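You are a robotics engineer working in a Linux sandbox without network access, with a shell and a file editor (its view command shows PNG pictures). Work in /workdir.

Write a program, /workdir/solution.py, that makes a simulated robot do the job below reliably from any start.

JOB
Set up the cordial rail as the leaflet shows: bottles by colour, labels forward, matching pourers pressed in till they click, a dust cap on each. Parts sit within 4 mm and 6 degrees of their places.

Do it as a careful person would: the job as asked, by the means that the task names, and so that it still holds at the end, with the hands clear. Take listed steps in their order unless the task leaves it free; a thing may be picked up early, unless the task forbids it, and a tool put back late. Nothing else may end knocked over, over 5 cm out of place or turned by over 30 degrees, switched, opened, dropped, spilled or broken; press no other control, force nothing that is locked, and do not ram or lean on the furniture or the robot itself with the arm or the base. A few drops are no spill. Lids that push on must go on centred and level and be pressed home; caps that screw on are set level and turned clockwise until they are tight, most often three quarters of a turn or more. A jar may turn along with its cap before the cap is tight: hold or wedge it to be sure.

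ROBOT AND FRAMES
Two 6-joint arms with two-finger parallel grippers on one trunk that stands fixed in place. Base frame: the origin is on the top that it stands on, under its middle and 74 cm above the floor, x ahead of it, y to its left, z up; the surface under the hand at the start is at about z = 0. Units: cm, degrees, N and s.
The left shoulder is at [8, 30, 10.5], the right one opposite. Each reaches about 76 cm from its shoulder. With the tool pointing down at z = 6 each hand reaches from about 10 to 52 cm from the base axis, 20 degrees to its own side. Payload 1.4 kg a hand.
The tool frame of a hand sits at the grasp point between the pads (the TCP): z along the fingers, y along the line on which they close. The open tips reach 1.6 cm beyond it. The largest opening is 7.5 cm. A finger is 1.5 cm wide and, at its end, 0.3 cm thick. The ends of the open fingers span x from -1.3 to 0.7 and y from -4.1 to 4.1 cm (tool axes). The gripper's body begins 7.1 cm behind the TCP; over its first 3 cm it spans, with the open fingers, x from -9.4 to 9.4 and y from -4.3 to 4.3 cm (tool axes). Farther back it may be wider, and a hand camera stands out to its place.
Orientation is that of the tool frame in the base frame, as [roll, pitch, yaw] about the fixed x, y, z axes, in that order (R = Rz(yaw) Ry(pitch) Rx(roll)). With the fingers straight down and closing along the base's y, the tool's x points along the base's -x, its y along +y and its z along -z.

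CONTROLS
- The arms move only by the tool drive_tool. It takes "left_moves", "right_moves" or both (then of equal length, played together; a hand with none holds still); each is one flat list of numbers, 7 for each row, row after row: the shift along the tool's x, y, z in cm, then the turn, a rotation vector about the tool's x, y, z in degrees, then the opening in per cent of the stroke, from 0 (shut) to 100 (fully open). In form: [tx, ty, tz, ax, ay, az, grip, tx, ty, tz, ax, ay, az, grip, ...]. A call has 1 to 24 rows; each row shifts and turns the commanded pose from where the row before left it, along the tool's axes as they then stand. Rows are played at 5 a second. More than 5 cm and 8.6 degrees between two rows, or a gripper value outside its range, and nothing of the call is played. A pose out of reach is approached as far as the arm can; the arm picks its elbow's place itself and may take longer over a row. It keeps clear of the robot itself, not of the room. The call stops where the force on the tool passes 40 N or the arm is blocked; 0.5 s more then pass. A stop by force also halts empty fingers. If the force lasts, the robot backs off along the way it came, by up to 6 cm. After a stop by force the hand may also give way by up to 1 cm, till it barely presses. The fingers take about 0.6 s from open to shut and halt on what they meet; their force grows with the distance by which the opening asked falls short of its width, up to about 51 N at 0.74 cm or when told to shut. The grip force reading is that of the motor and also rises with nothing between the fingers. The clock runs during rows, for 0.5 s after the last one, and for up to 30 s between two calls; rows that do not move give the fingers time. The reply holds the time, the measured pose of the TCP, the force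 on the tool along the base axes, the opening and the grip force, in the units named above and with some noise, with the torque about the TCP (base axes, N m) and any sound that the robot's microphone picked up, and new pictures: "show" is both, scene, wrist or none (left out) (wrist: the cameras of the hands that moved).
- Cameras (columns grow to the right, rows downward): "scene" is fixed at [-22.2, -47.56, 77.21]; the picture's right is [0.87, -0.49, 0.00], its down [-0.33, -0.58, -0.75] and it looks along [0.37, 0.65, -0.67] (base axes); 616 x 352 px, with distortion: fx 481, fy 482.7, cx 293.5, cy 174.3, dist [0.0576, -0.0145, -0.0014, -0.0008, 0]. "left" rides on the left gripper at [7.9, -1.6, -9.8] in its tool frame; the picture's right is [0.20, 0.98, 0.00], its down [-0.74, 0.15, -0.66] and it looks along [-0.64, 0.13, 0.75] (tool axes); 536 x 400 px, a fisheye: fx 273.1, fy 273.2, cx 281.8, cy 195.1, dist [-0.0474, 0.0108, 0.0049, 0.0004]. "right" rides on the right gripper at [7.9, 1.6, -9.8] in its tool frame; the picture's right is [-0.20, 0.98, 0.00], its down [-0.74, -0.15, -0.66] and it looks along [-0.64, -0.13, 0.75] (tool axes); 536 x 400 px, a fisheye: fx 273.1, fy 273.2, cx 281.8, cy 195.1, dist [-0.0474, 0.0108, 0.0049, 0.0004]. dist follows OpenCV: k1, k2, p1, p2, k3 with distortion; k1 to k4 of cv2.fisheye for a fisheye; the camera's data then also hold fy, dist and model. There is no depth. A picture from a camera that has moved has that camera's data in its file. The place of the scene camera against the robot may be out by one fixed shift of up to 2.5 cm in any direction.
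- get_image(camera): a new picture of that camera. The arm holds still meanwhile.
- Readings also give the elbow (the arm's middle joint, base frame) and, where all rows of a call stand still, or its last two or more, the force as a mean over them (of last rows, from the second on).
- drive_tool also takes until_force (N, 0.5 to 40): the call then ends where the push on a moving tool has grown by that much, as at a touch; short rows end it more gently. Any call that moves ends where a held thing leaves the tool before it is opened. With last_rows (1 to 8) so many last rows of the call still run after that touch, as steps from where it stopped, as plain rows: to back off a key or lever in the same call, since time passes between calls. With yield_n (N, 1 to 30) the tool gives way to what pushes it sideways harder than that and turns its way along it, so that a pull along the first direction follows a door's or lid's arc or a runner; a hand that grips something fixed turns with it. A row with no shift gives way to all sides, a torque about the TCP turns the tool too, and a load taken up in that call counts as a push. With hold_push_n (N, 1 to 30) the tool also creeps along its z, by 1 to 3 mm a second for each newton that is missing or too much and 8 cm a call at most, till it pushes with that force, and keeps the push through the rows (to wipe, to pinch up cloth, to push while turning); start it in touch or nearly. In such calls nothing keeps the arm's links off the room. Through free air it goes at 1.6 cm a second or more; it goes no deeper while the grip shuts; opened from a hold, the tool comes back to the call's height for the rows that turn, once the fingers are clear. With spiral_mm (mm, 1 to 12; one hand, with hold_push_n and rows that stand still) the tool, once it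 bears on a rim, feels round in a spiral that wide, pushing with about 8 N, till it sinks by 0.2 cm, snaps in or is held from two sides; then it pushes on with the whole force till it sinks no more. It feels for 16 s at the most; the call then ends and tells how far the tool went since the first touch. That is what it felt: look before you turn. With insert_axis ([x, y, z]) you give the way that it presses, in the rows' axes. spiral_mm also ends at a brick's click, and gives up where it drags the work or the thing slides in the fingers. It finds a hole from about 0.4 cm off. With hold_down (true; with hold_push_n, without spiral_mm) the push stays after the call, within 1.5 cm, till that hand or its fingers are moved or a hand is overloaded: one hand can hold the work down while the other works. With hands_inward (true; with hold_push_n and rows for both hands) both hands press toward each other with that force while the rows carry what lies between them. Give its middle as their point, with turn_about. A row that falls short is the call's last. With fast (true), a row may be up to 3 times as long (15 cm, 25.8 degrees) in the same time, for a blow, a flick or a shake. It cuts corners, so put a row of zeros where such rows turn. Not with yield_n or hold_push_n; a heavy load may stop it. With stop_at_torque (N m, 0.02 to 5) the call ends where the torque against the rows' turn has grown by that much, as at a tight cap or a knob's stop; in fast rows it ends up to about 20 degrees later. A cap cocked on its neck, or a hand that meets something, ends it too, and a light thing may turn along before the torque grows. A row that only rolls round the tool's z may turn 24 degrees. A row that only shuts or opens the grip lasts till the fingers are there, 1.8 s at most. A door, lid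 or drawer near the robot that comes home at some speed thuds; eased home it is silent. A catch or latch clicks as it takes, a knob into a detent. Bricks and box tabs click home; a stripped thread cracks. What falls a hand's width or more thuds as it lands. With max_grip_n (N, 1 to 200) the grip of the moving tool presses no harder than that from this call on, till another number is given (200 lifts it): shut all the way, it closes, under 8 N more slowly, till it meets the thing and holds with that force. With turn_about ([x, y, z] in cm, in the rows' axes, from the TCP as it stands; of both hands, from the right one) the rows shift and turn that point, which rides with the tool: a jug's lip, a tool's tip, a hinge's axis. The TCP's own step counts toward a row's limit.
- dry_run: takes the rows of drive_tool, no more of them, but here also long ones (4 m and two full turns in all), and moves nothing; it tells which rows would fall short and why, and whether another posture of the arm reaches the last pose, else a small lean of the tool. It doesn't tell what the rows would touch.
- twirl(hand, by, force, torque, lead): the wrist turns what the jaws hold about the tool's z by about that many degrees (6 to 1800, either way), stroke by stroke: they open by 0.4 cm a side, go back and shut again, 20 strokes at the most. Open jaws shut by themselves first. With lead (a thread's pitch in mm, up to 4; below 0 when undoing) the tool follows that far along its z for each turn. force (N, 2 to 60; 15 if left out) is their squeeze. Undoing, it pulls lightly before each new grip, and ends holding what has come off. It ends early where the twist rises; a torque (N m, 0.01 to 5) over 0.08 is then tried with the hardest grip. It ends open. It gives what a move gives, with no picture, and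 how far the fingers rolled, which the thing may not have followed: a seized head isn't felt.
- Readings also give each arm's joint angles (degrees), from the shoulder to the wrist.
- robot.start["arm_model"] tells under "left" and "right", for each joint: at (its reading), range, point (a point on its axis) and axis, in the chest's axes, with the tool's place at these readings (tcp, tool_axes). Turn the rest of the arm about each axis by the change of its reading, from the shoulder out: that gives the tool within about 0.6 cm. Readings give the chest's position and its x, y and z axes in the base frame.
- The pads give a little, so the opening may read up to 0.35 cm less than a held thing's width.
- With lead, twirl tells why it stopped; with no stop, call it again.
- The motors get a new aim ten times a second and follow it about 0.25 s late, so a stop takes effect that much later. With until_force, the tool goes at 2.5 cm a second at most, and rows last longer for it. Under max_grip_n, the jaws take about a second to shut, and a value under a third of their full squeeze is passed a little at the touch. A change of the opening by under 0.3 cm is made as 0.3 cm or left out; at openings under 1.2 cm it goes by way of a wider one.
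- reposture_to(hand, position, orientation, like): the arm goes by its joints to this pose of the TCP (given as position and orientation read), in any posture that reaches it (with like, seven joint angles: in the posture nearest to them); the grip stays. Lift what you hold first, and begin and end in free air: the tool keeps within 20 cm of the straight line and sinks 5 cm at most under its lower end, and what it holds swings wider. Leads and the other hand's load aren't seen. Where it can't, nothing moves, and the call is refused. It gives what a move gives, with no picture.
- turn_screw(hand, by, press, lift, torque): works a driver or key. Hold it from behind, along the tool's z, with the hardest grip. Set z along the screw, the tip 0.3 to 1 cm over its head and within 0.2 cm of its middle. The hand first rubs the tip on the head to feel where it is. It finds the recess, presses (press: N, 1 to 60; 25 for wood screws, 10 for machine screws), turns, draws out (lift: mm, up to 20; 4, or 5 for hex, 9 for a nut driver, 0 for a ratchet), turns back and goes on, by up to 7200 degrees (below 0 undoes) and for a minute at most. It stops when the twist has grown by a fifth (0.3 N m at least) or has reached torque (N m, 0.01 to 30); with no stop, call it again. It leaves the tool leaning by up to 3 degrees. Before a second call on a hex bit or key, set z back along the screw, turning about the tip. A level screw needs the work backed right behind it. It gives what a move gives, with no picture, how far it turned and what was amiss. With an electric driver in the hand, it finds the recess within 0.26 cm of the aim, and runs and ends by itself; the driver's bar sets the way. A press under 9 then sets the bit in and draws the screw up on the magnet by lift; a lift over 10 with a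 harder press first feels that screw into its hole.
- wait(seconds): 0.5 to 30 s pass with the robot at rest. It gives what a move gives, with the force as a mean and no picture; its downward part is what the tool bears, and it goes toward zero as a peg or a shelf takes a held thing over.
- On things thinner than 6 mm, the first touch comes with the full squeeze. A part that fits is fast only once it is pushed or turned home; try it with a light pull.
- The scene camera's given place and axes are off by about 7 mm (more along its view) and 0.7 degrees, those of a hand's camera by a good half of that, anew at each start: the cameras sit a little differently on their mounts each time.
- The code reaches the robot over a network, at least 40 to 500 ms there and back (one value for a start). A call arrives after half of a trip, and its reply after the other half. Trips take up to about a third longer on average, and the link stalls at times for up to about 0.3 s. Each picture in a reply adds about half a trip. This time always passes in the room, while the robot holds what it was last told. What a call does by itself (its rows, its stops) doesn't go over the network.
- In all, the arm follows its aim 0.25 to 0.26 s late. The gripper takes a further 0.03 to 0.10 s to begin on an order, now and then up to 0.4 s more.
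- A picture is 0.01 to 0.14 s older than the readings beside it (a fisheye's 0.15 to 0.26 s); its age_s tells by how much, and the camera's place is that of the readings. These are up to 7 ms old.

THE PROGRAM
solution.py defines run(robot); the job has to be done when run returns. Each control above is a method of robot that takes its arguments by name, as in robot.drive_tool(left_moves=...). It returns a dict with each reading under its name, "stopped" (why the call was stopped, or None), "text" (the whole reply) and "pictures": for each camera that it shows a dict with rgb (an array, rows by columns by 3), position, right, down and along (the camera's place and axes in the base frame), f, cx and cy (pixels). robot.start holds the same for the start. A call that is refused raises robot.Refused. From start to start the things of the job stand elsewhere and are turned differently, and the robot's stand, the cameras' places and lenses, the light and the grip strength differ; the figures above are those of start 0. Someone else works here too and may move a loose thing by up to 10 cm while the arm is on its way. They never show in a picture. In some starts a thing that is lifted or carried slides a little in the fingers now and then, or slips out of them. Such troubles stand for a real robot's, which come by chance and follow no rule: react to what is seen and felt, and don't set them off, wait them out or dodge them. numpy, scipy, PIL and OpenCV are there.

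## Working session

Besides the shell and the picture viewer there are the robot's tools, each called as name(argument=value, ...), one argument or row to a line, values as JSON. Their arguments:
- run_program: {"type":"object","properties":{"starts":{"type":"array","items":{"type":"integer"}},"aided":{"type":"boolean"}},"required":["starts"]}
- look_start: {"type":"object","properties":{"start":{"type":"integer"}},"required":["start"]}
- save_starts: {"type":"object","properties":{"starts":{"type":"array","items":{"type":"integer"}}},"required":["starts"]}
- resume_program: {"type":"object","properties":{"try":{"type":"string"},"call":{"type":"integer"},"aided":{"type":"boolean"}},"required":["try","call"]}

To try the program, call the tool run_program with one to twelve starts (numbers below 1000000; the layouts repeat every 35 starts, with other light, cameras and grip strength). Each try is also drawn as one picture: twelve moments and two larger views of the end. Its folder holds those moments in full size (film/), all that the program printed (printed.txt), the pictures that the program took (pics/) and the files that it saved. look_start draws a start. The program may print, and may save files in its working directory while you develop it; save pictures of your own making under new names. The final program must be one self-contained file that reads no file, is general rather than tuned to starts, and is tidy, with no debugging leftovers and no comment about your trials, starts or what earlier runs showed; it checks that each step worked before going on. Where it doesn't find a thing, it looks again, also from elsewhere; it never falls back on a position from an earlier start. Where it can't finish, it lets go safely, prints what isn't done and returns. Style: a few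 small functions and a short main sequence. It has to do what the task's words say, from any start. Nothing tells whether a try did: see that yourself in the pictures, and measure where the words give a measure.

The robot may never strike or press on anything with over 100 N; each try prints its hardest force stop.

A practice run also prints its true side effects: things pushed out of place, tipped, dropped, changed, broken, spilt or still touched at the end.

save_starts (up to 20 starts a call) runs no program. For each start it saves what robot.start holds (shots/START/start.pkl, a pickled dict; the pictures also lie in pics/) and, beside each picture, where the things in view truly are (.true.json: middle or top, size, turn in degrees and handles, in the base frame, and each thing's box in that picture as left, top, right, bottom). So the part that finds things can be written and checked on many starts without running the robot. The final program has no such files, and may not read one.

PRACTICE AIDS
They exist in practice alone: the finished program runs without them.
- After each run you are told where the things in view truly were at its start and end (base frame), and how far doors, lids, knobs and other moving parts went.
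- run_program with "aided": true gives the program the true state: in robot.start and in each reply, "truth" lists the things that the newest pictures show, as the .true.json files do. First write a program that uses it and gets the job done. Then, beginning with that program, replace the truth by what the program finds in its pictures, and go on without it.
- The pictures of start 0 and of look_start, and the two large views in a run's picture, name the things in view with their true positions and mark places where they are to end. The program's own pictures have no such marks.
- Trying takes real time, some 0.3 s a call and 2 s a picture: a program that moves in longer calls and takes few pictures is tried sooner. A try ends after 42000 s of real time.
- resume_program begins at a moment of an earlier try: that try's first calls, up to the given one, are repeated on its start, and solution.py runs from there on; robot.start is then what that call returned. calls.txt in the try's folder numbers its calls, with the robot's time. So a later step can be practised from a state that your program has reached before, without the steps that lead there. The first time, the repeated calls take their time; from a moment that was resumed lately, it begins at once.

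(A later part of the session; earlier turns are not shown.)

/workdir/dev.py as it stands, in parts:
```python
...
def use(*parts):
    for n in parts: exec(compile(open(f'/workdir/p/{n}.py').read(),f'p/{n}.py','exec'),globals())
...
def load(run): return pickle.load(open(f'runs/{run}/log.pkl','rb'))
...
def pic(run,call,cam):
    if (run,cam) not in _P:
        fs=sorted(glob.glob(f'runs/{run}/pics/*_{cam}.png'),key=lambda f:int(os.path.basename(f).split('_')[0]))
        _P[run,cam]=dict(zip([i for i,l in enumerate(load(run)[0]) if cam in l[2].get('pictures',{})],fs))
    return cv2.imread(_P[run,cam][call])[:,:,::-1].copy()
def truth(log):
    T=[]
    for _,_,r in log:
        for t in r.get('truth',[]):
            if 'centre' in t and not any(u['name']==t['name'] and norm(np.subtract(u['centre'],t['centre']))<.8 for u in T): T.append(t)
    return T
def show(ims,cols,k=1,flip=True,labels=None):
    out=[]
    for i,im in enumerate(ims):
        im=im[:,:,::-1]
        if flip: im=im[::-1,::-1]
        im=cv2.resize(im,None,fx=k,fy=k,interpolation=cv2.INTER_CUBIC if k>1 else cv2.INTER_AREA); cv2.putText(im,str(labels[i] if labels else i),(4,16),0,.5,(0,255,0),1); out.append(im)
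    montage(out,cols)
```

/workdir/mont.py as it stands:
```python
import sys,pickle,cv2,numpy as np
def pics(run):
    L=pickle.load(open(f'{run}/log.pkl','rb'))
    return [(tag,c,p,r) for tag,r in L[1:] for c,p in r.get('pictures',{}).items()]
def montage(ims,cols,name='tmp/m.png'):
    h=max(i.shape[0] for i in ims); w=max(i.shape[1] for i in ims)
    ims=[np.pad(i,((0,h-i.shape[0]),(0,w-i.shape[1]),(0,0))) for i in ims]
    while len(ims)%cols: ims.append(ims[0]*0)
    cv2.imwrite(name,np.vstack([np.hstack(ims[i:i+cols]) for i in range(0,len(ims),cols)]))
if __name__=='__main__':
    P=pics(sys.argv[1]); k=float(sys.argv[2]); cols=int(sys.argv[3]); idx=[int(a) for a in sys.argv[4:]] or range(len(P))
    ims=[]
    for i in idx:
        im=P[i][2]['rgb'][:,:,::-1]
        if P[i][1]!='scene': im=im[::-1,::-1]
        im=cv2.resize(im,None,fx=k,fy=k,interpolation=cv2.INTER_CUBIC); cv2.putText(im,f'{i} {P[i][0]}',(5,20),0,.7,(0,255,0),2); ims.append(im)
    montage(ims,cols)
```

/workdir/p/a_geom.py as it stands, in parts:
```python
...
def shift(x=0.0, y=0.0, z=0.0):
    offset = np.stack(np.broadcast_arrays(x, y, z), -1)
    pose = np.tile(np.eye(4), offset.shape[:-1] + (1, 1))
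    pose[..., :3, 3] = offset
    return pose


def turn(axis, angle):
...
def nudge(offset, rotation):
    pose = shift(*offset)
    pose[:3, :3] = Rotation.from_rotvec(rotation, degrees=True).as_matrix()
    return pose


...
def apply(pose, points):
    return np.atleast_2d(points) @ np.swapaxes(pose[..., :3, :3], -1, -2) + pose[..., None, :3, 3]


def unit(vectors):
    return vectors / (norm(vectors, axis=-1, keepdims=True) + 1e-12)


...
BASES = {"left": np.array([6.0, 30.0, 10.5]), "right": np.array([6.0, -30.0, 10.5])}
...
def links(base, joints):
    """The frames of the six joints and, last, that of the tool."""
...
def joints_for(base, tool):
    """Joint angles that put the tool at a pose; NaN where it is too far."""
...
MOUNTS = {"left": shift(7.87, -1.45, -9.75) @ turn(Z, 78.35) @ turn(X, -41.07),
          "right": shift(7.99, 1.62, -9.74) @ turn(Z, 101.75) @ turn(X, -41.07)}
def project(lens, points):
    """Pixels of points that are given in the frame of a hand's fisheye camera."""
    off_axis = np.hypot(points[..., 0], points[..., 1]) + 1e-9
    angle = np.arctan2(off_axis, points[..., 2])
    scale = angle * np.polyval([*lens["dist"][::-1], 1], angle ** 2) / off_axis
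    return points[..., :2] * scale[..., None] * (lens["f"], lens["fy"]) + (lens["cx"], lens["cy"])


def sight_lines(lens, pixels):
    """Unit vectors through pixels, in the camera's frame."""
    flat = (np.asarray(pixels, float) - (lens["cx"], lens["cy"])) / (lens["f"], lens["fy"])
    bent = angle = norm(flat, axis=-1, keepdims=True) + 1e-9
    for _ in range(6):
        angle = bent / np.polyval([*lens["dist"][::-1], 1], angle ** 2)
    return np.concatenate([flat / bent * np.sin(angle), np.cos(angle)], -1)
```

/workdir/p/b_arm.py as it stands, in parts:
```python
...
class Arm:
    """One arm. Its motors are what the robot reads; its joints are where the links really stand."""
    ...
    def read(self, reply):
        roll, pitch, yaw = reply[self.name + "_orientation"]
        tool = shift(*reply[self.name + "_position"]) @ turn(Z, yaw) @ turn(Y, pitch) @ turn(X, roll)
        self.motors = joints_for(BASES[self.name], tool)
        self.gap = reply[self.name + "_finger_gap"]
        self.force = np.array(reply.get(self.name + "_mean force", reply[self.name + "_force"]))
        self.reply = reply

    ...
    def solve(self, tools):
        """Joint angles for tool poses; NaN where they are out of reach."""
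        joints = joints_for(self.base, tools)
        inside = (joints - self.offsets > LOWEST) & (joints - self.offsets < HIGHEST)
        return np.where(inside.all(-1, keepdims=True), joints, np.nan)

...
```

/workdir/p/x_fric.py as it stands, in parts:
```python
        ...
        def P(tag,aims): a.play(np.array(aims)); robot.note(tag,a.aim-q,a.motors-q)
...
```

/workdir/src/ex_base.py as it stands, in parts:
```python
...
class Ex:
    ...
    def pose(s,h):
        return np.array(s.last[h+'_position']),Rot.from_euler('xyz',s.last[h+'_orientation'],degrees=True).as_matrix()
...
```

View /workdir/tmp/m.png

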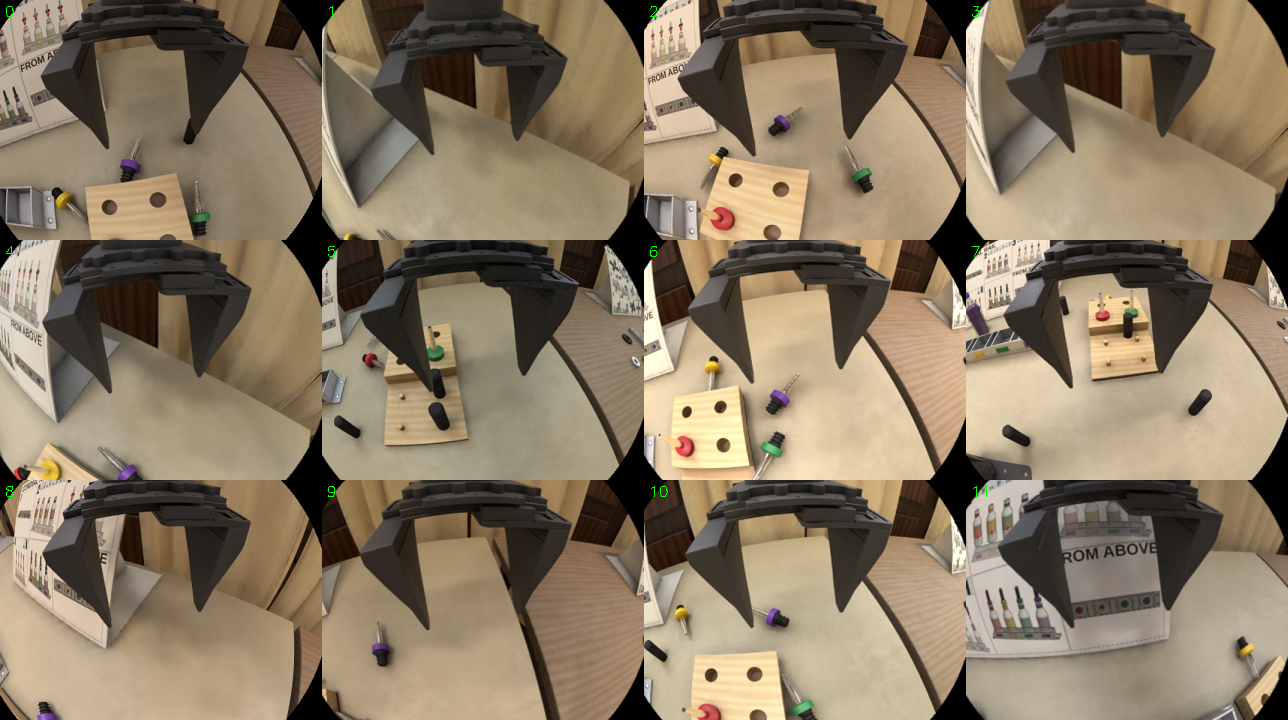

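```bash
cd /workdir && cat > tmp/a.py <<'E'
exec(open('dev.py').read())
log,notes=load('009_start5')
for dp,dr in ((9,9),(2,2),(2,1),(1,1),(3,3)):
    A={}
    for i,(n,k,r) in enumerate(log):
        if n=='reposture_to': a,b,c=k['orientation']; T=shift(*k['position'])@turn(Z,c)@turn(Y,b)@turn(X,a)
        elif n=='drive_tool' and i>2:
            for row in np.reshape(k['right_moves'],(-1,7)): T=T@nudge(row[:3].round(dp),row[3:6].round(dr))
            A[i]=joints_for(BASES['right'],T)
    if dp==9: A0=A
    print(dp,dr,[A[i]-A0[i] for i in (60,90,106,122,176)])
for s in (5,7):
  log,notes=load(f'009_start{s}')
  for n in notes:
    if n[1] in('lin8','lin16'): print(n[0],n[1],n[2]-n[3],log[n[0]][2]['time'],log[n[0]][2]['right_force'],log[n[0]][2]['text'].split('\ntime')[0][:80] if not log[n[0]][2]['text'].startswith('time') else '')
E
python3 tmp/a.py
```

```text
9 9 [array([0., 0., 0., 0., 0., 0.]), array([0., 0., 0., 0., 0., 0.]), array([0., 0., 0., 0., 0., 0.]), array([0., 0., 0., 0., 0., 0.]), array([0., 0., 0., 0., 0., 0.])]
2 2 [array([ 0.01,  0.02, -0.05,  0.03,  0.  ,  0.01]), array([-0.01,  0.18, -0.26,  0.17, -0.08, -0.01]), array([-0.01,  0.4 , -0.55,  0.27, -0.12, -0.01]), array([ 0.01,  0.98, -1.4 ,  0.58, -0.12,  0.03]), array([ 0.  ,  1.14, -1.54,  0.5 , -0.09, -0.01])]
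2 1 [array([-0.07, -0.04, -0.04, -0.01, -0.18, -0.01]), array([ 0.29, -0.07,  0.08, -0.2 ,  0.58, -0.13]), array([ 0.72,  0.09, -0.08, -0.22,  1.66,  0.51]), array([ 2.74,  0.61, -0.47, -0.38,  5.88, -0.46]), array([ 3.24,  0.35,  0.07, -1.16,  7.03, -0.56])]
1 1 [array([-0.01,  0.14, -0.08, -0.15, -0.14,  0.04]), array([ 1.18,  1.94, -3.73,  1.65,  1.14,  0.56]), array([ 4.41,  7.21, -9.32,  2.23,  3.99,  3.38]), array([ 10.83,   9.78, -24.27,  15.61,  10.95,   5.99]), array([ 12.39,   6.25, -21.41,  16.03,  12.89,   6.65])]
3 3 [array([ 0.  , -0.  , -0.  ,  0.01,  0.  ,  0.  ]), array([-0.  , -0.01, -0.  ,  0.01, -0.01, -0.01]), array([-0.01, -0.02,  0.01,  0.01, -0.02, -0.01]), array([-0.  , -0.02,  0.01,  0.02, -0.01, -0.  ]), array([-0.02, -0.01, -0.01,  0.04, -0.05, -0.01])]
92 lin8 [ 0.44  0.48 -0.61  0.77  0.61  0.67] 97.5 [-0.9, -1.8, -2.4] 
94 lin8 [ 0.36  0.66 -0.98  1.04  0.46  0.71] 101.0 [-0.7, -1.7, -3.1] 
96 lin8 [ 0.35  0.72 -0.89  0.89  0.52  0.64] 104.6 [-1.4, -2.3, -1.9] 
98 lin8 [ 0.41  0.5  -0.72  1.04  0.67  0.56] 108.1 [-0.6, -1.2, -2.2] 
100 lin8 [ 0.57  0.24 -0.35  0.53  0.64  0.45] 111.6 [-1.5, -1.7, -2.7] 
102 lin8 [ 0.68  0.3  -0.4   0.62  0.98  0.72] 115.2 [-2.0, -1.5, -3.0] 
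104 lin8 [ 0.7   0.41 -0.62  0.73  0.93  0.75] 118.8 [-2.2, -2.3, -2.2] 
106 lin8 [ 0.46  0.41 -0.48  0.66  0.64  0.74] 122.5 [-1.4, -2.2, -2.8] 
108 lin16 [ 0.5   0.63 -0.88  1.1   0.87  0.65] 127.6 [-0.4, -1.1, -2.5] 
110 lin16 [ 0.67  0.61 -0.92  1.06  1.06  0.72] 132.9 [-0.9, -1.4, -1.5] 
112 lin16 [ 0.54  0.02 -0.07  0.38  0.84  0.85] 138.0 [-0.8, -2.0, -2.4] 
114 lin16 [ 0.6   0.32 -0.45  0.68  1.04  0.61] 143.1 [-2.3, -1.0, -2.0] 
116 lin16 [ 0.48 -0.04 -0.12  0.68  0.77  0.85] 148.3 [-1.0, -1.3, -1.4] 
118 lin16 [ 0.43  0.07 -0.18  0.71  0.51  0.53] 153.4 [-2.1, -2.5, -2.7] 
120 lin16 [ 0.47 -0.09  0.26  0.24  0.75  0.64] 158.5 [-0.4, -1.9, -1.6] 
122 lin16 [ 0.54 -0.09  0.09  0.52  0.91  0.57] 163.6 [-0.5, -2.6, -2.3] 
92 lin8 [ 0.53  0.8  -1.27  1.03  1.14  0.82] 110.5 [-1.1, -1.2, -2.2] 
94 lin8 [ 0.34  0.78 -1.18  1.04  0.82  0.77] 114.4 [-1.6, -1.4, -1.9] 
96 lin8 [ 0.23  0.43 -0.9   0.81  0.9   0.69] 118.3 [-1.9, -2.3, -2.7] 
98 lin8 [ 0.25  0.37 -0.74  0.89  0.68  0.66] 122.1 [-1.9, -1.2, -2.3] 
100 lin8 [ 0.37  0.51 -0.82  0.74  0.94  0.69] 125.9 [-2.2, -1.5, -2.1] 
102 lin8 [ 0.47  0.49 -0.98  1.02  1.07  0.71] 129.8 [-1.6, -1.4, -2.8] 
104 lin8 [ 0.09  0.39 -0.76  0.77  0.61  0.35] 133.7 [-1.4, -2.1, -1.8] 
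106 lin8 [ 0.6   0.4  -0.74  0.86  1.11  0.69] 137.6 [-1.3, -2.2, -2.0] 
108 lin16 [ 0.42  0.94 -1.37  1.07  0.69  0.65] 143.1 [-1.7, -1.7, -2.3] 
110 lin16 [ 0.17  0.4  -0.71  0.84  0.65  0.33] 148.5 [-2.1, -1.5, -2.0] 
112 lin16 [ 0.41  0.36 -0.68  0.76  0.99  0.45] 153.9 [-1.4, -0.8, -3.4] 
114 lin16 [ 0.33  0.4  -0.81  0.94  0.76  0.64] 159.3 [-1.6, -1.8, -3.3] 
116 lin16 [ 0.09  0.31 -0.32  0.64  0.71  0.55] 164.6 [-2.1, -1.6, -3.0] 
118 lin16 [ 0.55 -0.03 -0.37  0.83  1.03  0.77] 170.1 [-0.9, -3.2, -2.2] 
120 lin16 [ 0.44  0.17 -0.24  0.59  0.77  0.55] 175.6 [-1.5, -1.9, -2.4] 
122 lin16 [ 0.61  0.16 -0.32  0.69  1.24  0.85] 180.9 [-1.7, -2.8, -2.2] 
```

```bash
cd /workdir
cat > tmp/a.py <<'E'
exec(open('dev.py').read())
ims=[];Q={}
for s in (0,1,2,3,4,5,6,7,8,9,11):
    run=f'008_start{s}'; log,notes=load(run)
    for h in BASES:
        S=np.array([pic(run,n[0],h) for n in notes if n[1]=='view' and n[2]==h]).astype(np.float32)
        Q[s,h]=np.sort(S[...,0],0)[-8:].mean(0)
pickle.dump(Q,open('tmp/fing.pkl','wb'))
f=lambda k:np.dstack([Q[k]]*3).astype(np.uint8)
show([f((5,'left')),f((5,'right')),f((0,'right'))]+[cv2.resize(f(k)[y:y+50,x:x+67],None,fx=8,fy=8,interpolation=cv2.INTER_CUBIC) for k,x,y in(((0,'right'),175,160),((0,'right'),325,135),((5,'left'),320,160))],3,1)
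E
python3 tmp/a.py
```

```text
(no output)
```

View /workdir/tmp/m.png

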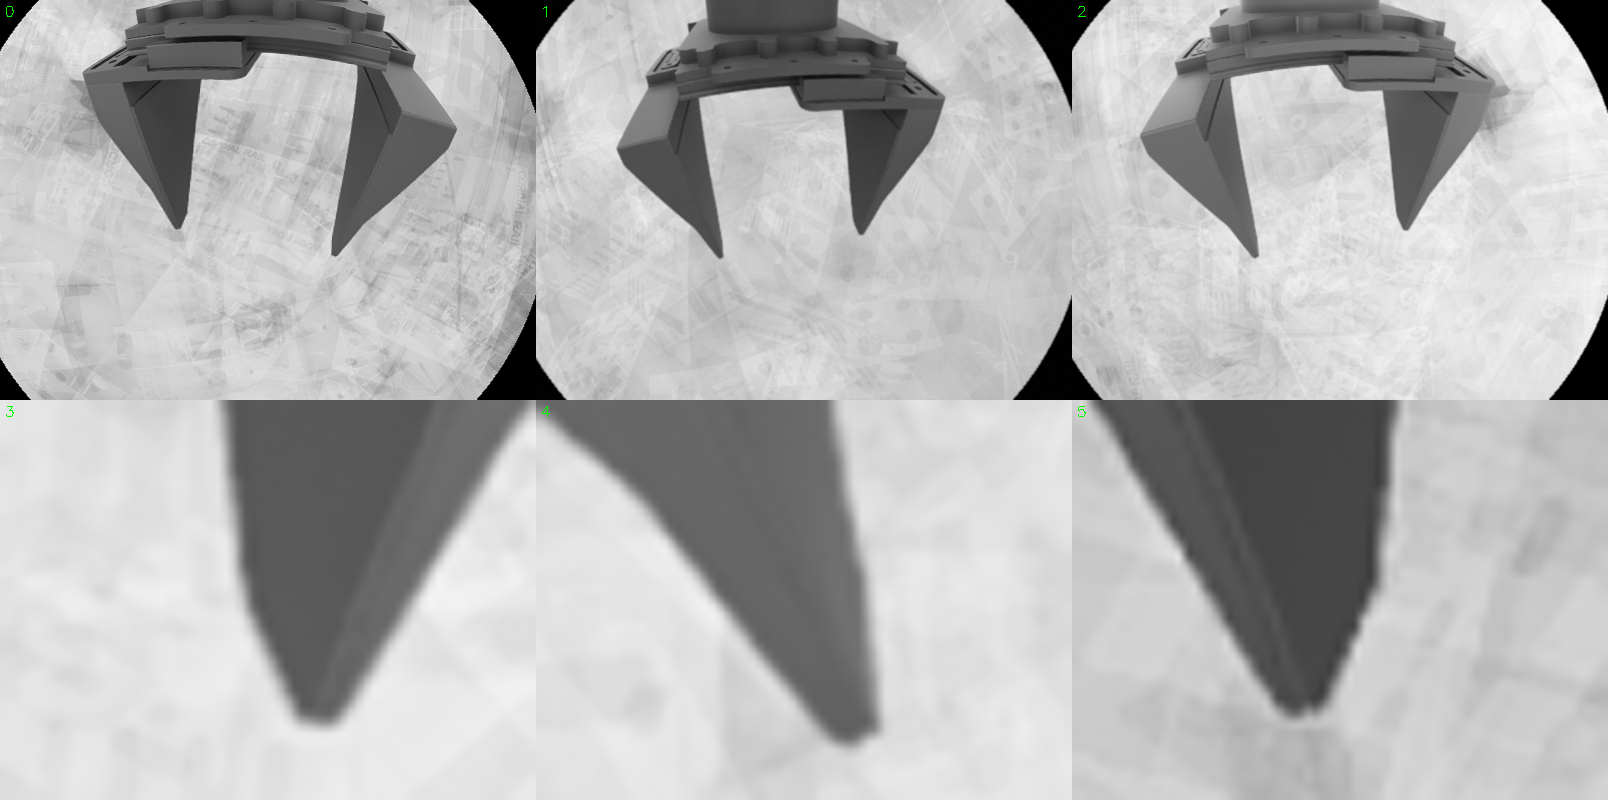

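```bash
cd /workdir && cat > p/c_view.py <<'E'


# ---------------------------------------------------------------- pictures and self-calibration

FINGERTIPS = np.array([(0.4, -3.85, 1.6), (0.4, 3.85, 1.6)])
FINGER = np.array([(0.4, 0, 1.6), (0.4, 0.25, 1.6), (-0.55, 0, 1.6), (-2.9, 0, -1.5), (-9, 0.3, -6.6),
                   (0.9, 0.3, -7), (0.8, 2.5, -4.7), (0.9, 2.6, -7)])
SPREADS = np.array([0.5, 0.5, 0.5, 4, 4, 4] + [0.5] * 3 + [0.35] * 3 + [0.15] * 3)


def sample(image, pixels):
    """Values of an image at pixels; zero outside it."""
    flat = np.nan_to_num(pixels, nan=-9).reshape(-1, 2).astype(np.float32)
    rows = np.pad(flat, ((0, 256 - len(flat) % 256), (0, 0))).reshape(-1, 256, 2)
    values = cv2.remap(image, rows, None, cv2.INTER_LINEAR).reshape(-1, *image.shape[2:])
    return values[:len(flat)].reshape(pixels.shape[:-1] + image.shape[2:]).astype(np.float32)


def open_pixels(arm, gap):
    """Marks the pixels of a hand's camera that neither the hand nor the rim of the lens covers."""
    mask = np.zeros(arm.lens["rgb"].shape[:2], np.uint8)
    cv2.circle(mask, (round(arm.lens["cx"]), round(arm.lens["cy"])), round(1.03 * arm.lens["f"]), 1, -1)
    parts = [(FINGER + (0, gap / 2, 0)) * (1, side, 1) for side in (-1, 1)]
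    for corners in parts + [np.array(list(product((-9.4, 0.5), (-5, 5), (-6.3, -14))))]:
        points = np.vstack([np.linspace(a, b, 5) for a, b in combinations(corners, 2)])
        cv2.fillConvexPoly(mask, cv2.convexHull(project(arm.lens, apply(inv(arm.mount), points)).round().astype(np.int32)), 0)
    return cv2.erode(mask, np.ones((7, 7), np.uint8))


class View:
    """A picture of a hand's camera and the posture that it was taken in."""

    def __init__(self, arm, rgb):
        self.arm, self.rgb, self.bent, self.gap = arm, rgb, arm.bent, arm.gap
        self.features = None
        self.place()

    def place(self):
        self.tool = links(self.arm.base, self.bent + self.arm.offsets)[-1]
        self.pose = self.tool @ self.arm.mount
        self.eye = self.pose[:3, 3]
        self.open = open_pixels(self.arm, self.gap)

    def pixels(self, points):
        return project(self.arm.lens, (points - self.eye) @ self.pose[:3, :3])


def find_fingertips(views):
    """The pixels of the two open fingertips: the ends of what stays dark in all pictures of one hand."""
    warmth = np.sort([view.rgb @ np.float32([1.2, 0, -0.5]) for view in views], 0)[-5:].mean(0)
    fine = cv2.resize(warmth[110:260, 150:410].clip(0, 255).astype(np.uint8), None, fx=4, fy=4, interpolation=cv2.INTER_CUBIC)
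    tips = []
    for left in (0, 520):
        half = fine[:, left:left + 520]
        _, dark = cv2.threshold(half, 0, 1, cv2.THRESH_BINARY_INV | cv2.THRESH_OTSU)
        _, labels, stats, _ = cv2.connectedComponentsWithStats(dark)
        rows, columns = np.nonzero(labels == 1 + stats[1:, cv2.CC_STAT_AREA].argmax())
        end = rows < rows.min() + 6
        tips.append((150 + (left + columns[end].mean() - 1.5) / 4, 110 + (rows[end].mean() - 5) / 4))
    return np.array(tips)


def features(view):
    if view.features is None:
        sift = cv2.SIFT_create(contrastThreshold=0.02, enable_precise_upscale=True)
        spots, marks = sift.detectAndCompute(cv2.cvtColor(view.rgb, cv2.COLOR_RGB2GRAY), cv2.erode(view.open, np.ones((9, 9))))
        marks = np.zeros((0, 128), np.float32) if marks is None else unit(np.sqrt(marks))
        view.features = sight_lines(view.arm.lens, np.reshape([spot.pt for spot in spots], (-1, 2))), marks
    return view.features


def matches(views):
    """Rows of two pictures' numbers and the sight lines on which they see the same spot."""
    rows = []
    for i, j in combinations(range(len(views)), 2):
        (lines_i, marks_i), (lines_j, marks_j) = features(views[i]), features(views[j])
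        if min(len(marks_i), len(marks_j)) < 10:
            continue
        unlike = 1 - marks_i @ marks_j.T
        partner, nearest = unlike.argmin(1), np.partition(unlike, 1, 1)
        sure = (nearest[:, 0] < 0.5 * nearest[:, 1]) & (unlike.argmin(0)[partner] == np.arange(len(partner)))
        pairs = np.c_[lines_i, lines_j[partner]][sure & (norm(lines_i - lines_j[partner], axis=1) > 0.01)]
        if len(pairs) >= 10:
            rows.append(np.c_[np.tile((i, j), (len(pairs), 1)), pairs][::len(pairs) // 60 + 1])
    return np.vstack(rows)


def set_errors(arm, errors):
    """Gives an arm its joint offsets, camera mount and base; the readings are right in the first posture."""
    arm.offsets = errors[:6]
    arm.mount = MOUNTS[arm.name] @ nudge(errors[6:9], errors[9:12])
    read, real = links(np.zeros(3), np.array([arm.first_motors, arm.first_bent + arm.offsets]))[-1][:, :3, 3]
    arm.base, arm.errors = BASES[arm.name] + read - real + errors[12:], errors


def calibrate(arms, views, pairs, tolerances):
    """Fits the arms' errors so that matching sight lines meet and the fingertips show where they are seen."""
    first, second = pairs[:, :2].T.astype(int)

    def misses():
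        poses = links(np.array([view.arm.base for view in views]).T, np.array([view.bent + view.arm.offsets for view in views]))[-1]
        poses = poses @ np.array([view.arm.mount for view in views])
        a = np.einsum("nij,nj->ni", poses[first, :3, :3], pairs[:, 2:5])
        b = np.einsum("nij,nj->ni", poses[second, :3, :3], pairs[:, 5:])
        apart = poses[first, :3, 3] - poses[second, :3, 3]
        across_a, across_b = np.cross(apart, a), np.cross(apart, b)
        return arms[0].lens["f"] * (across_a * b).sum(1) / np.sqrt((across_a ** 2 + across_b ** 2).sum(1) + 1e-3)

    def residuals(scaled, tolerance):
        for arm, errors in zip(arms, scaled.reshape(len(arms), -1) * SPREADS):
            set_errors(arm, errors)
        tips = [project(arm.lens, apply(inv(arm.mount), FINGERTIPS)) - arm.tip_pixels for arm in arms]
        miss = misses() / tolerance
        return np.r_[0.4 * miss / np.hypot(1, miss), np.ravel(tips) * TIPW, scaled]

    scaled = np.ravel([arm.errors / SPREADS for arm in arms])
    for tolerance in tolerances:
        scaled = least_squares(residuals, scaled, args=(tolerance,), max_nfev=12, ftol=1e-4).x
        residuals(scaled, tolerance)
    for view in views:
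        view.place()
    return misses()
E
cat >> dev.py <<'E'
class Fake:
    def __init__(s,run,log):
        s.start=dict(log[0][2]); s.start['pictures']={c:{**p,'rgb':pic(run,0,c)} for c,p in s.start['pictures'].items()}
def survey_views(run):
    log,notes=load(run); R=Fake(run,log); arms={h:Arm(R,h,None) for h in BASES}; V=[]
    for a in arms.values(): a.first_bent=a.bent; a.errors=np.zeros(15)
    for n in notes:
        if n[1]=='view':
            a=arms[n[2]]; a.motors,a.heading,a.gap=n[3:6]; V.append(View(a,pic(run,n[0],n[2])))
    return list(arms.values()),V,truth(log)
S8=[f'008_start{s}' for s in (0,1,2,3,4,5,6,7,8,9,11)]
E
cat > tmp/a.py <<'E'
exec(open('dev.py').read()); use('b_arm','c_view')
for run in S8:
    arms,V,T=survey_views(run); t=time.time()
    for a in arms: a.tip_pixels=find_fingertips([v for v in V if v.arm is a])
    TIPW=1; calibrate(arms,V,np.zeros((0,8)),(1,)); P=matches(V); t1=time.time()-t
    TIPW=0.001; m=calibrate(arms,V,P,(20,8,3,1))
    print(run,len(P),np.median(abs(m)).round(2),(abs(m)<2).mean().round(2),round(t1),round(time.time()-t))
    for a in arms: print('  ',a.errors,(project(a.lens, apply(inv(a.mount), FINGERTIPS)) - a.tip_pixels).ravel().round(1))
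    pickle.dump((P,[(a.errors,a.tip_pixels) for a in arms]),open(f'runs/{run}/cal.pkl','wb'))
E
OMP_NUM_THREADS=1 python3 tmp/a.py
```

```text
008_start0 4688 0.83 0.67 4 5
   [ 0.08 -0.12  0.08 -1.56 -1.86 -1.83  0.27 -0.35 -0.03 -0.43 -0.26 -0.26 -0.04  0.03 -0.07] [ 1.   2.8 -2.1  1.2]
   [-0.49 -0.37 -0.22 -4.74 -0.88 -0.69  0.5   0.41  0.25 -0.24 -0.12 -0.19  0.04 -0.03  0.07] [-0.4 -2.1 -4.  -0.3]
008_start1 4944 0.65 0.7 3 4
   [ 0.36 -0.16 -0.09  2.03  1.3  -1.    0.   -0.43 -0.31 -0.13 -0.02 -0.03 -0.03 -0.02 -0.07] [-0.   3.3 -2.8  1.8]
   [-0.73  0.47  0.15 -0.52 -2.38  0.05  0.37  0.29 -0.09  0.23 -0.21 -0.22  0.03  0.02  0.07] [ 0.3  0.6 -2.6  0.7]
008_start2 4505 0.98 0.66 2 3
   [ 1.01  0.27  0.13 -4.47  2.11 -1.02 -0.01 -0.15 -0.12  0.19  0.   -0.01  0.04  0.01  0.06] [-0.3  6.  -4.6  3.8]
   [-0.56 -0.03  0.03  4.3  -2.07  0.41  0.1  -0.2   0.1   0.04 -0.08 -0.09 -0.04 -0.01 -0.06] [ 0.8  4.  -1.5  4.6]
008_start3 2108 1.07 0.66 2 3
   [ 0.29  0.24  0.12  2.72  1.24 -1.87 -0.2   0.51 -0.3  -0.23  0.04  0.03  0.01 -0.01 -0.02] [-0.5  0.1 -2.3 -1.1]
   [-0.13  0.39  0.11  1.75  0.23  2.34  0.14  0.17 -0.07 -0.04 -0.02 -0.   -0.01  0.01  0.02] [-2.2  1.6 -3.7  2. ]
008_start4 4936 1.08 0.67 2 3
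   [ 0.33 -0.2  -0.1  -3.28 -1.05 -0.42  0.16  0.1   0.12 -0.18 -0.07 -0.07  0.07  0.03  0.04] [ 0.9 -3.1 -9.7 -5.5]
   [ 0.5  -0.18 -0.14 -3.54 -0.27 -3.96 -0.02  0.1   0.84 -0.34  0.21  0.14 -0.07 -0.03 -0.04] [-0.2  2.1 -8.   4.2]
008_start5 1912 0.7 0.73 2 3
   [-0.04 -0.03 -0.05 -0.05 -1.22 -1.47 -0.02  0.11  0.63  0.16  0.12  0.09 -0.    0.   -0.03] [ 0.3  2.3 -4.1  1.3]
   [ 0.01  0.19  0.05  3.28 -1.62  1.77  0.26  0.39 -0.48 -0.28  0.04  0.01  0.   -0.    0.03] [-2.1  4.  -2.6  3.1]
008_start6 3880 0.48 0.78 2 3
   [ 0.01 -0.32 -0.17  0.5   0.44 -2.35 -0.44 -0.13  0.05 -0.24  0.07  0.12  0.02  0.03 -0.01] [-1.   8.1 -3.8  6.3]
   [ 0.24 -0.26 -0.17 -1.58  1.14  1.13 -0.18 -0.05 -0.11  0.09 -0.19 -0.15 -0.02 -0.03  0.01] [ 0.7  4.3 -1.9  5.5]
008_start7 4746 0.67 0.68 3 4
   [-0.48 -0.35 -0.05 -4.48 -2.23 -0.48 -0.33 -0.1  -0.41  0.16 -0.29 -0.22 -0.01 -0.02 -0.1 ] [-1.9  0.8 -3.2 -0.6]
   [ 0.36  0.09 -0.03  0.26  1.81  0.19 -0.04 -0.26 -0.08 -0.11 -0.02  0.    0.01  0.02  0.1 ] [-0.9  1.9 -4.9  1.9]
008_start8 4335 0.54 0.78 3 5
   [-0.06  0.13 -0.06 -1.07  0.28  0.34  0.33 -0.39  0.05  0.01 -0.04 -0.08 -0.03 -0.01  0.05] [ 0.9  4.6 -1.1  3.9]
   [-0.25  0.26  0.13 -0.45 -1.14 -0.44  0.63  0.24  0.89  0.08  0.29  0.17  0.03  0.01 -0.05] [ 0.2  3.7 -5.9  4.6]
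008_start9 2406 0.7 0.72 3 4
   [-0.18 -0.44 -0.14 -4.01  0.66 -3.93 -0.22 -0.07 -0.69 -0.06  0.06  0.05 -0.02 -0.   -0.01] [-0.   4.6 -2.4  3.8]
   [-0.09  0.22  0.1   1.63  1.11  0.51  0.09  0.27 -0.19 -0.02  0.13  0.11  0.02  0.    0.01] [ 4.5 -0.8 -1.9  0.5]
008_start11 2442 0.77 0.71 2 3
   [-0.11  0.46  0.14  0.08  0.36  2.5   0.01  0.09  0.41  0.26 -0.02 -0.02  0.   -0.04  0.02] [ 0.4  1.4 -3.2  0.4]
   [ 0.14  0.34  0.1   1.54  0.52  0.45  0.16  0.22 -0.06  0.05 -0.14 -0.11 -0.    0.04 -0.02] [ 0.7  1.8 -3.5  2.9]
```

```bash
cd /workdir && cat > tmp/a.py <<'E'
exec(open('dev.py').read()); use('b_arm','c_view')
SPREADS[12:]=3
for run in S8:
    arms,V,T=survey_views(run); P,C=pickle.load(open(f'runs/{run}/cal.pkl','rb'))
    for a,(e,t) in zip(arms,C): a.tip_pixels=t; set_errors(a,e)
    TIPW=0.001; m=calibrate(arms,V,P,(8,3,1))
    k=(P[:,0]>=15)*1+(P[:,1]>=15)
    print(run,[np.median(abs(m[k==i])).round(2) for i in range(3)],'rel resid',arms[0].errors[12:]-arms[1].errors[12:],'rel base',arms[0].base-arms[1].base)
    for a in arms: print('  ',a.errors[:12],(project(a.lens, apply(inv(a.mount), FINGERTIPS)) - a.tip_pixels).ravel().round(1))
E
OMP_NUM_THREADS=1 python3 tmp/a.py
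```

```text
008_start0 [np.float64(0.69), np.float64(0.78), np.float64(1.09)] rel resid [-0.45  0.55 -0.29] rel base [ 0.95 60.15 -0.27]
   [ 0.19  0.07  0.21 -1.96 -2.05 -1.96  0.29 -0.44 -0.18 -0.4  -0.25 -0.27] [ 1.5  5.3 -3.   3.4]
   [-0.2  -0.27 -0.16 -4.9  -1.   -0.76  0.49  0.33  0.26 -0.18 -0.15 -0.2 ] [-0.2 -0.3 -3.6  1.6]
008_start1 [np.float64(0.57), np.float64(1.14), np.float64(0.56)] rel resid [-0.25 -0.27 -0.31] rel base [ 0.68 60.2  -0.86]
   [ 0.57 -0.19 -0.1   2.08  1.29 -1.01 -0.   -0.4  -0.3  -0.13 -0.03 -0.03] [ 0.1  2.7 -2.7  1.2]
   [-0.57  0.31  0.11 -0.27 -2.4   0.04  0.39  0.3   0.03  0.21 -0.2  -0.22] [-0.6  0.  -2.4 -0.1]
008_start2 [np.float64(1.41), np.float64(0.91), np.float64(0.79)] rel resid [0.38 0.17 0.36] rel base [-3.1  60.56  1.23]
   [ 0.79  0.27  0.12 -4.43  2.21 -0.95  0.01 -0.19 -0.04  0.2  -0.   -0.01] [-1.2  6.6 -4.7  4.5]
   [-0.79  0.04  0.05  4.13 -1.99  0.49  0.12 -0.19  0.    0.06 -0.09 -0.1 ] [ 1.1  3.9 -2.2  4.8]
008_start3 [np.float64(0.96), np.float64(1.81), np.float64(1.27)] rel resid [ 0.1  -0.08 -0.33] rel base [ 0.4  60.33 -0.22]
   [ 0.15  0.27  0.1   2.7   1.22 -1.79 -0.16  0.59 -0.44 -0.26  0.03  0.02] [-0.3 -1.  -3.6 -2.4]
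   [-0.15 -0.02  0.01  2.11  0.11  1.91 -0.09  0.16 -0.04 -0.15  0.02  0.05] [1.4 1.2 0.4 1.6]
008_start4 [np.float64(1.5), np.float64(0.98), np.float64(0.9)] rel resid [0.81 0.65 0.23] rel base [ 1.05 60.25  0.12]
   [-0.06 -0.   -0.11 -3.41 -0.88 -0.27  0.2   0.05  0.04 -0.14 -0.01 -0.04] [  0.3  -1.7 -11.   -4.4]
   [ 0.07  0.05 -0.04 -3.97 -0.11 -3.86 -0.05  0.01  0.7  -0.28  0.22  0.16] [ 0.9  4.4 -8.4  6.9]
008_start5 [np.float64(0.71), np.float64(0.57), np.float64(0.83)] rel resid [ 0.03  0.23 -0.56] rel base [-1.52 60.6  -0.21]
   [-0.02  0.1  -0.03 -0.29 -1.25 -1.48  0.    0.08  0.53  0.2   0.13  0.09] [ 0.4  3.5 -5.   2.2]
   [ 0.02  0.12  0.05  3.42 -1.63  1.85  0.34  0.34 -0.29 -0.26  0.   -0.03] [-4.3  4.7 -3.1  3.4]
008_start6 [np.float64(0.51), np.float64(0.38), np.float64(0.52)] rel resid [ 0.22  0.66 -0.04] rel base [ 1.15 60.83 -0.36]
   [-0.15 -0.13 -0.13  0.21  0.44 -2.33 -0.42 -0.2  -0.06 -0.21  0.09  0.12] [-1.1 10.1 -4.9  8. ]
   [ 0.16 -0.09 -0.09 -1.89  1.19  1.15 -0.19 -0.14 -0.2   0.13 -0.21 -0.15] [ 1.4  6.3 -2.1  7.6]
008_start7 [np.float64(1.0), np.float64(0.57), np.float64(0.6)] rel resid [-0.01 -0.52 -0.54] rel base [-2.08 58.84 -0.46]
   [-0.46 -0.41 -0.09 -4.39 -2.33 -0.57 -0.4   0.08 -0.43  0.2  -0.27 -0.19] [-0.5 -2.4 -2.3 -3.7]
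   [ 0.46 -0.12 -0.03  0.55  1.78  0.21  0.   -0.22  0.08 -0.13 -0.01 -0.01] [-2.4  1.  -4.9  0.6]
008_start8 [np.float64(0.45), np.float64(0.53), np.float64(0.66)] rel resid [-0.35 -0.19  0.32] rel base [-0.61 60.03  0.17]
   [ 0.1   0.03 -0.03 -0.96  0.26  0.31  0.32 -0.39  0.12 -0.   -0.05 -0.08] [ 0.7  4.4 -0.5  3.8]
   [-0.11  0.28  0.07 -0.41 -1.18 -0.47  0.62  0.32  0.85  0.09  0.28  0.16] [ 0.7  2.1 -6.   3.1]
008_start9 [np.float64(0.66), np.float64(0.71), np.float64(0.96)] rel resid [-0.15 -0.44 -0.01] rel base [-2.61 59.77  0.02]
   [ 0.03 -0.35 -0.11 -3.89  0.8  -3.83 -0.24  0.17 -0.62  0.02  0.07  0.06] [ 0.   0.3 -1.9 -0.1]
   [-0.03  0.24  0.08  1.85  1.1   0.48  0.1   0.41 -0.14  0.02  0.14  0.11] [ 4.1 -3.1 -2.  -2.1]
008_start11 [np.float64(0.62), np.float64(1.22), np.float64(0.87)] rel resid [-0.08 -1.05  0.47] rel base [-0.54 58.86  0.57]
   [-0.14  0.17  0.08  0.59  0.33  2.45 -0.04  0.23  0.6   0.21 -0.05 -0.02] [ 0.7 -2.5 -1.1 -2.9]
   [ 0.14  0.21  0.06  1.79  0.56  0.41  0.14  0.41 -0.1   0.03 -0.1  -0.1 ] [ 1.2 -1.7 -3.6 -0.7]
```

```bash
cd /workdir && cat > tmp/a.py <<'E'
exec(open('dev.py').read()); use('b_arm','c_view')
SPREADS[12:]=1; OUT={}
for run in S8:
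    arms,V,T=survey_views(run); P,C=pickle.load(open(f'runs/{run}/cal.pkl','rb'))
    for a,(e,t) in zip(arms,C): a.tip_pixels=t; set_errors(a,e)
    I,J=P[:,:2].T.astype(int); B=np.array([v.bent for v in V]); sd=np.array([.15,.15,.15,.35,.35,.35])
    def poses(x):
        for a,e in zip(arms,x[:30].reshape(2,-1)*SPREADS): set_errors(a,e)
        return links(np.array([v.arm.base for v in V]).T,B+np.array([v.arm.offsets for v in V]))[-1]@np.array([v.arm.mount for v in V])
    def miss(x):
        C=poses(x); d=x[30:].reshape(-1,6)*sd; R=Rotation.from_rotvec(d[:,3:],degrees=True).as_matrix()@C[:,:3,:3]; t=C[:,:3,3]+d[:,:3]
        a=np.einsum('nij,nj->ni',R[I],P[:,2:5]); b=np.einsum('nij,nj->ni',R[J],P[:,5:]); t=t[I]-t[J]; ta=np.cross(t,a); tb=np.cross(t,b)
        return 273*(ta*b).sum(1)/np.sqrt((ta**2+tb**2).sum(1)+1e-3)
    x=np.r_[np.ravel([a.errors/SPREADS for a in arms]),np.zeros(180)]
    for sc in (4,2,1,.7,.7):
        m=miss(x); Jc=np.array([(miss(x+d)-m)/1e-4 for d in np.eye(210)*1e-4]).T
        dx=np.zeros(210)
        for _ in range(4):
            w=1/(1+((m+Jc@dx)/sc)**2)**2/sc**2; dx=-np.linalg.solve((Jc.T*w)@Jc+np.eye(210),(Jc.T*w)@m+x)
        x=x+dx
    m=miss(x); d=x[30:].reshape(-1,6)*sd; Rz=turn(Z,-B[:,0])[:,:3,:3]; d=np.c_[np.einsum('nij,nj->ni',Rz,d[:,:3]),np.einsum('nij,nj->ni',Rz,d[:,3:])]
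    n=np.bincount(np.r_[I,J][np.tile(abs(m)<1,2)],minlength=30); d[n<40]=np.nan; OUT[run]=d; print(run,np.median(abs(m)).round(2),(abs(m)<2).mean().round(2),arms[0].errors[12:]-arms[1].errors[12:])
D=np.array(list(OUT.values())); pickle.dump(D,open('tmp/D.pkl','wb'))
for i in range(30): print(i,B[i].round(0),np.nanmean(D[:,i],0),np.nanstd(D[:,i],0))
E
OMP_NUM_THREADS=1 python3 tmp/a.py 2>&1 | grep -v -i warn
```

```text
  for i in range(30): print(i,B[i].round(0),np.nanmean(D[:,i],0),np.nanstd(D[:,i],0))
  var = nanvar(a, axis=axis, dtype=dtype, out=out, ddof=ddof,
008_start0 0.28 0.72 [-0.42  0.35  0.01]
008_start1 0.27 0.71 [-0.22 -0.73 -0.15]
008_start2 0.28 0.73 [ 0.58 -0.24 -0.06]
008_start3 0.32 0.71 [-0.3  -0.27  0.28]
008_start4 0.23 0.75 [0.06 0.51 0.48]
008_start5 0.24 0.76 [-0.26 -0.01 -0.34]
008_start6 0.23 0.8 [ 0.06  0.24 -0.16]
008_start7 0.27 0.74 [ 0.26 -0.1   0.08]
008_start8 0.22 0.79 [ 0.03 -0.25  0.16]
008_start9 0.26 0.77 [ 0.28 -0.4   0.13]
008_start11 0.26 0.73 [-0.01 -0.39 -0.29]
0 [ 95. -41. 103.  80.   1. -15.] [-0.   -0.   -0.05  0.18  0.31 -0.09] [0.02 0.04 0.05 0.26 0.21 0.15]
1 [ 60. -40. 103.  80.  -0. -14.] [-0.02 -0.02  0.04  0.04 -0.16  0.08] [0.02 0.06 0.05 0.17 0.13 0.1 ]
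2 [ 25. -40. 103.  81.   1. -14.] [-0.02 -0.    0.    0.1  -0.08 -0.  ] [0.04 0.03 0.03 0.17 0.24 0.14]
3 [-10. -40. 103.  80.   1. -14.] [-0.1   0.    0.02 -0.09 -0.21  0.01] [0.05 0.05 0.04 0.09 0.12 0.26]
4 [-47. -40. 102.  80.   0. -15.] [ 0.07  0.03 -0.   -0.17  0.06 -0.01] [0.07 0.03 0.04 0.23 0.15 0.22]
5 [-75. -39. 103.  80.  -0. -16.] [ 0.05  0.07 -0.03 -0.17 -0.06 -0.  ] [0.06 0.08 0.06 0.21 0.18 0.31]
6 [ -35.  -27.  100.   78.   25. -105.] [-0.04 -0.02  0.01  0.02  0.02 -0.12] [0.04 0.04 0.05 0.13 0.13 0.2 ]
7 [  10.  -28.  100.   78.   25. -105.] [ 0.07 -0.01  0.01  0.02  0.07  0.01] [0.05 0.03 0.04 0.12 0.06 0.12]
8 [  55.  -26.  100.   77.   23. -106.] [ 0.03  0.03 -0.01 -0.1  -0.01  0.03] [0.04 0.06 0.03 0.17 0.15 0.09]
9 [ 100.  -27.  100.   78.   24. -105.] [ 0.    0.01  0.01 -0.06  0.04 -0.04] [0.03 0.01 0.02 0.1  0.08 0.01]
10 [ 135.  -27.  101.   78.   25. -106.] [nan nan nan nan nan nan] [nan nan nan nan nan nan]
11 [ 75. -22.  92.  70. -28. 107.] [-0.   -0.   -0.01 -0.11 -0.11  0.14] [0.01 0.01 0.02 0.15 0.2  0.19]
12 [ 29. -22.  91.  71. -29. 108.] [ 0.    0.01  0.01  0.07 -0.1   0.01] [0.02 0.03 0.03 0.13 0.07 0.08]
13 [-16. -22.  92.  70. -27. 109.] [-0.02 -0.   -0.01 -0.01  0.03  0.02] [0.05 0.03 0.02 0.08 0.06 0.1 ]
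14 [-60. -21.  93.  69. -27. 107.] [-0.02 -0.03  0.02  0.06  0.07 -0.1 ] [0.04 0.07 0.04 0.16 0.15 0.1 ]
15 [-94. -41. 103.  80.  -0.  16.] [ 0.04  0.04 -0.04 -0.13  0.26  0.08] [0.04 0.07 0.04 0.23 0.15 0.2 ]
16 [-60. -40. 103.  81.   0.  15.] [-0.01  0.01  0.02 -0.08 -0.22 -0.09] [0.05 0.05 0.05 0.13 0.09 0.14]
17 [-26. -41. 103.  80.   0.  15.] [-0.01  0.    0.    0.   -0.06 -0.04] [0.07 0.02 0.09 0.11 0.2  0.12]
18 [ 10. -40. 104.  80.   1.  16.] [-0.02  0.01  0.04  0.04 -0.2  -0.04] [0.06 0.04 0.04 0.12 0.09 0.13]
19 [ 44. -41. 103.  80.  -1.  14.] [ 0.03  0.01 -0.03  0.1   0.12 -0.04] [0.05 0.06 0.05 0.25 0.2  0.14]
20 [ 75. -39. 102.  80.   0.  15.] [-0.04 -0.03  0.02  0.08 -0.21  0.02] [0.07 0.05 0.05 0.18 0.09 0.13]
21 [ 36. -27. 100.  78. -25. 105.] [ 0.01 -0.    0.02  0.02  0.03  0.03] [0.05 0.03 0.05 0.18 0.08 0.19]
22 [ -9. -27. 100.  78. -24. 106.] [-0.   -0.01  0.    0.03 -0.02 -0.  ] [0.03 0.04 0.02 0.08 0.05 0.09]
23 [-55. -26. 100.  77. -24. 104.] [-0.01 -0.01 -0.    0.11  0.09 -0.06] [0.04 0.04 0.03 0.08 0.1  0.08]
24 [-101.  -27.   99.   79.  -26.  103.] [ 0.   -0.   -0.02  0.04  0.02 -0.01] [0.04 0.04 0.03 0.13 0.1  0.08]
25 [-135.  -27.  100.   78.  -25.  105.] [ 0.   -0.04  0.03  0.15 -0.02  0.03] [0. 0. 0. 0. 0. 0.]
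26 [ -75.  -22.   92.   70.   28. -108.] [-0.03 -0.01 -0.01 -0.06  0.05 -0.08] [0.02 0.02 0.04 0.26 0.09 0.17]
27 [ -30.  -22.   91.   70.   28. -108.] [ 0.01 -0.03 -0.   -0.07  0.03  0.05] [0.03 0.02 0.05 0.13 0.1  0.05]
28 [  14.  -22.   92.   69.   28. -109.] [-0.02  0.   -0.   -0.03  0.01  0.02] [0.03 0.02 0.02 0.09 0.1  0.04]
29 [  60.  -22.   92.   70.   28. -108.] [ 0.04  0.02 -0.01 -0.11  0.08  0.09] [0.03 0.03 0.04 0.09 0.12 0.09]
```

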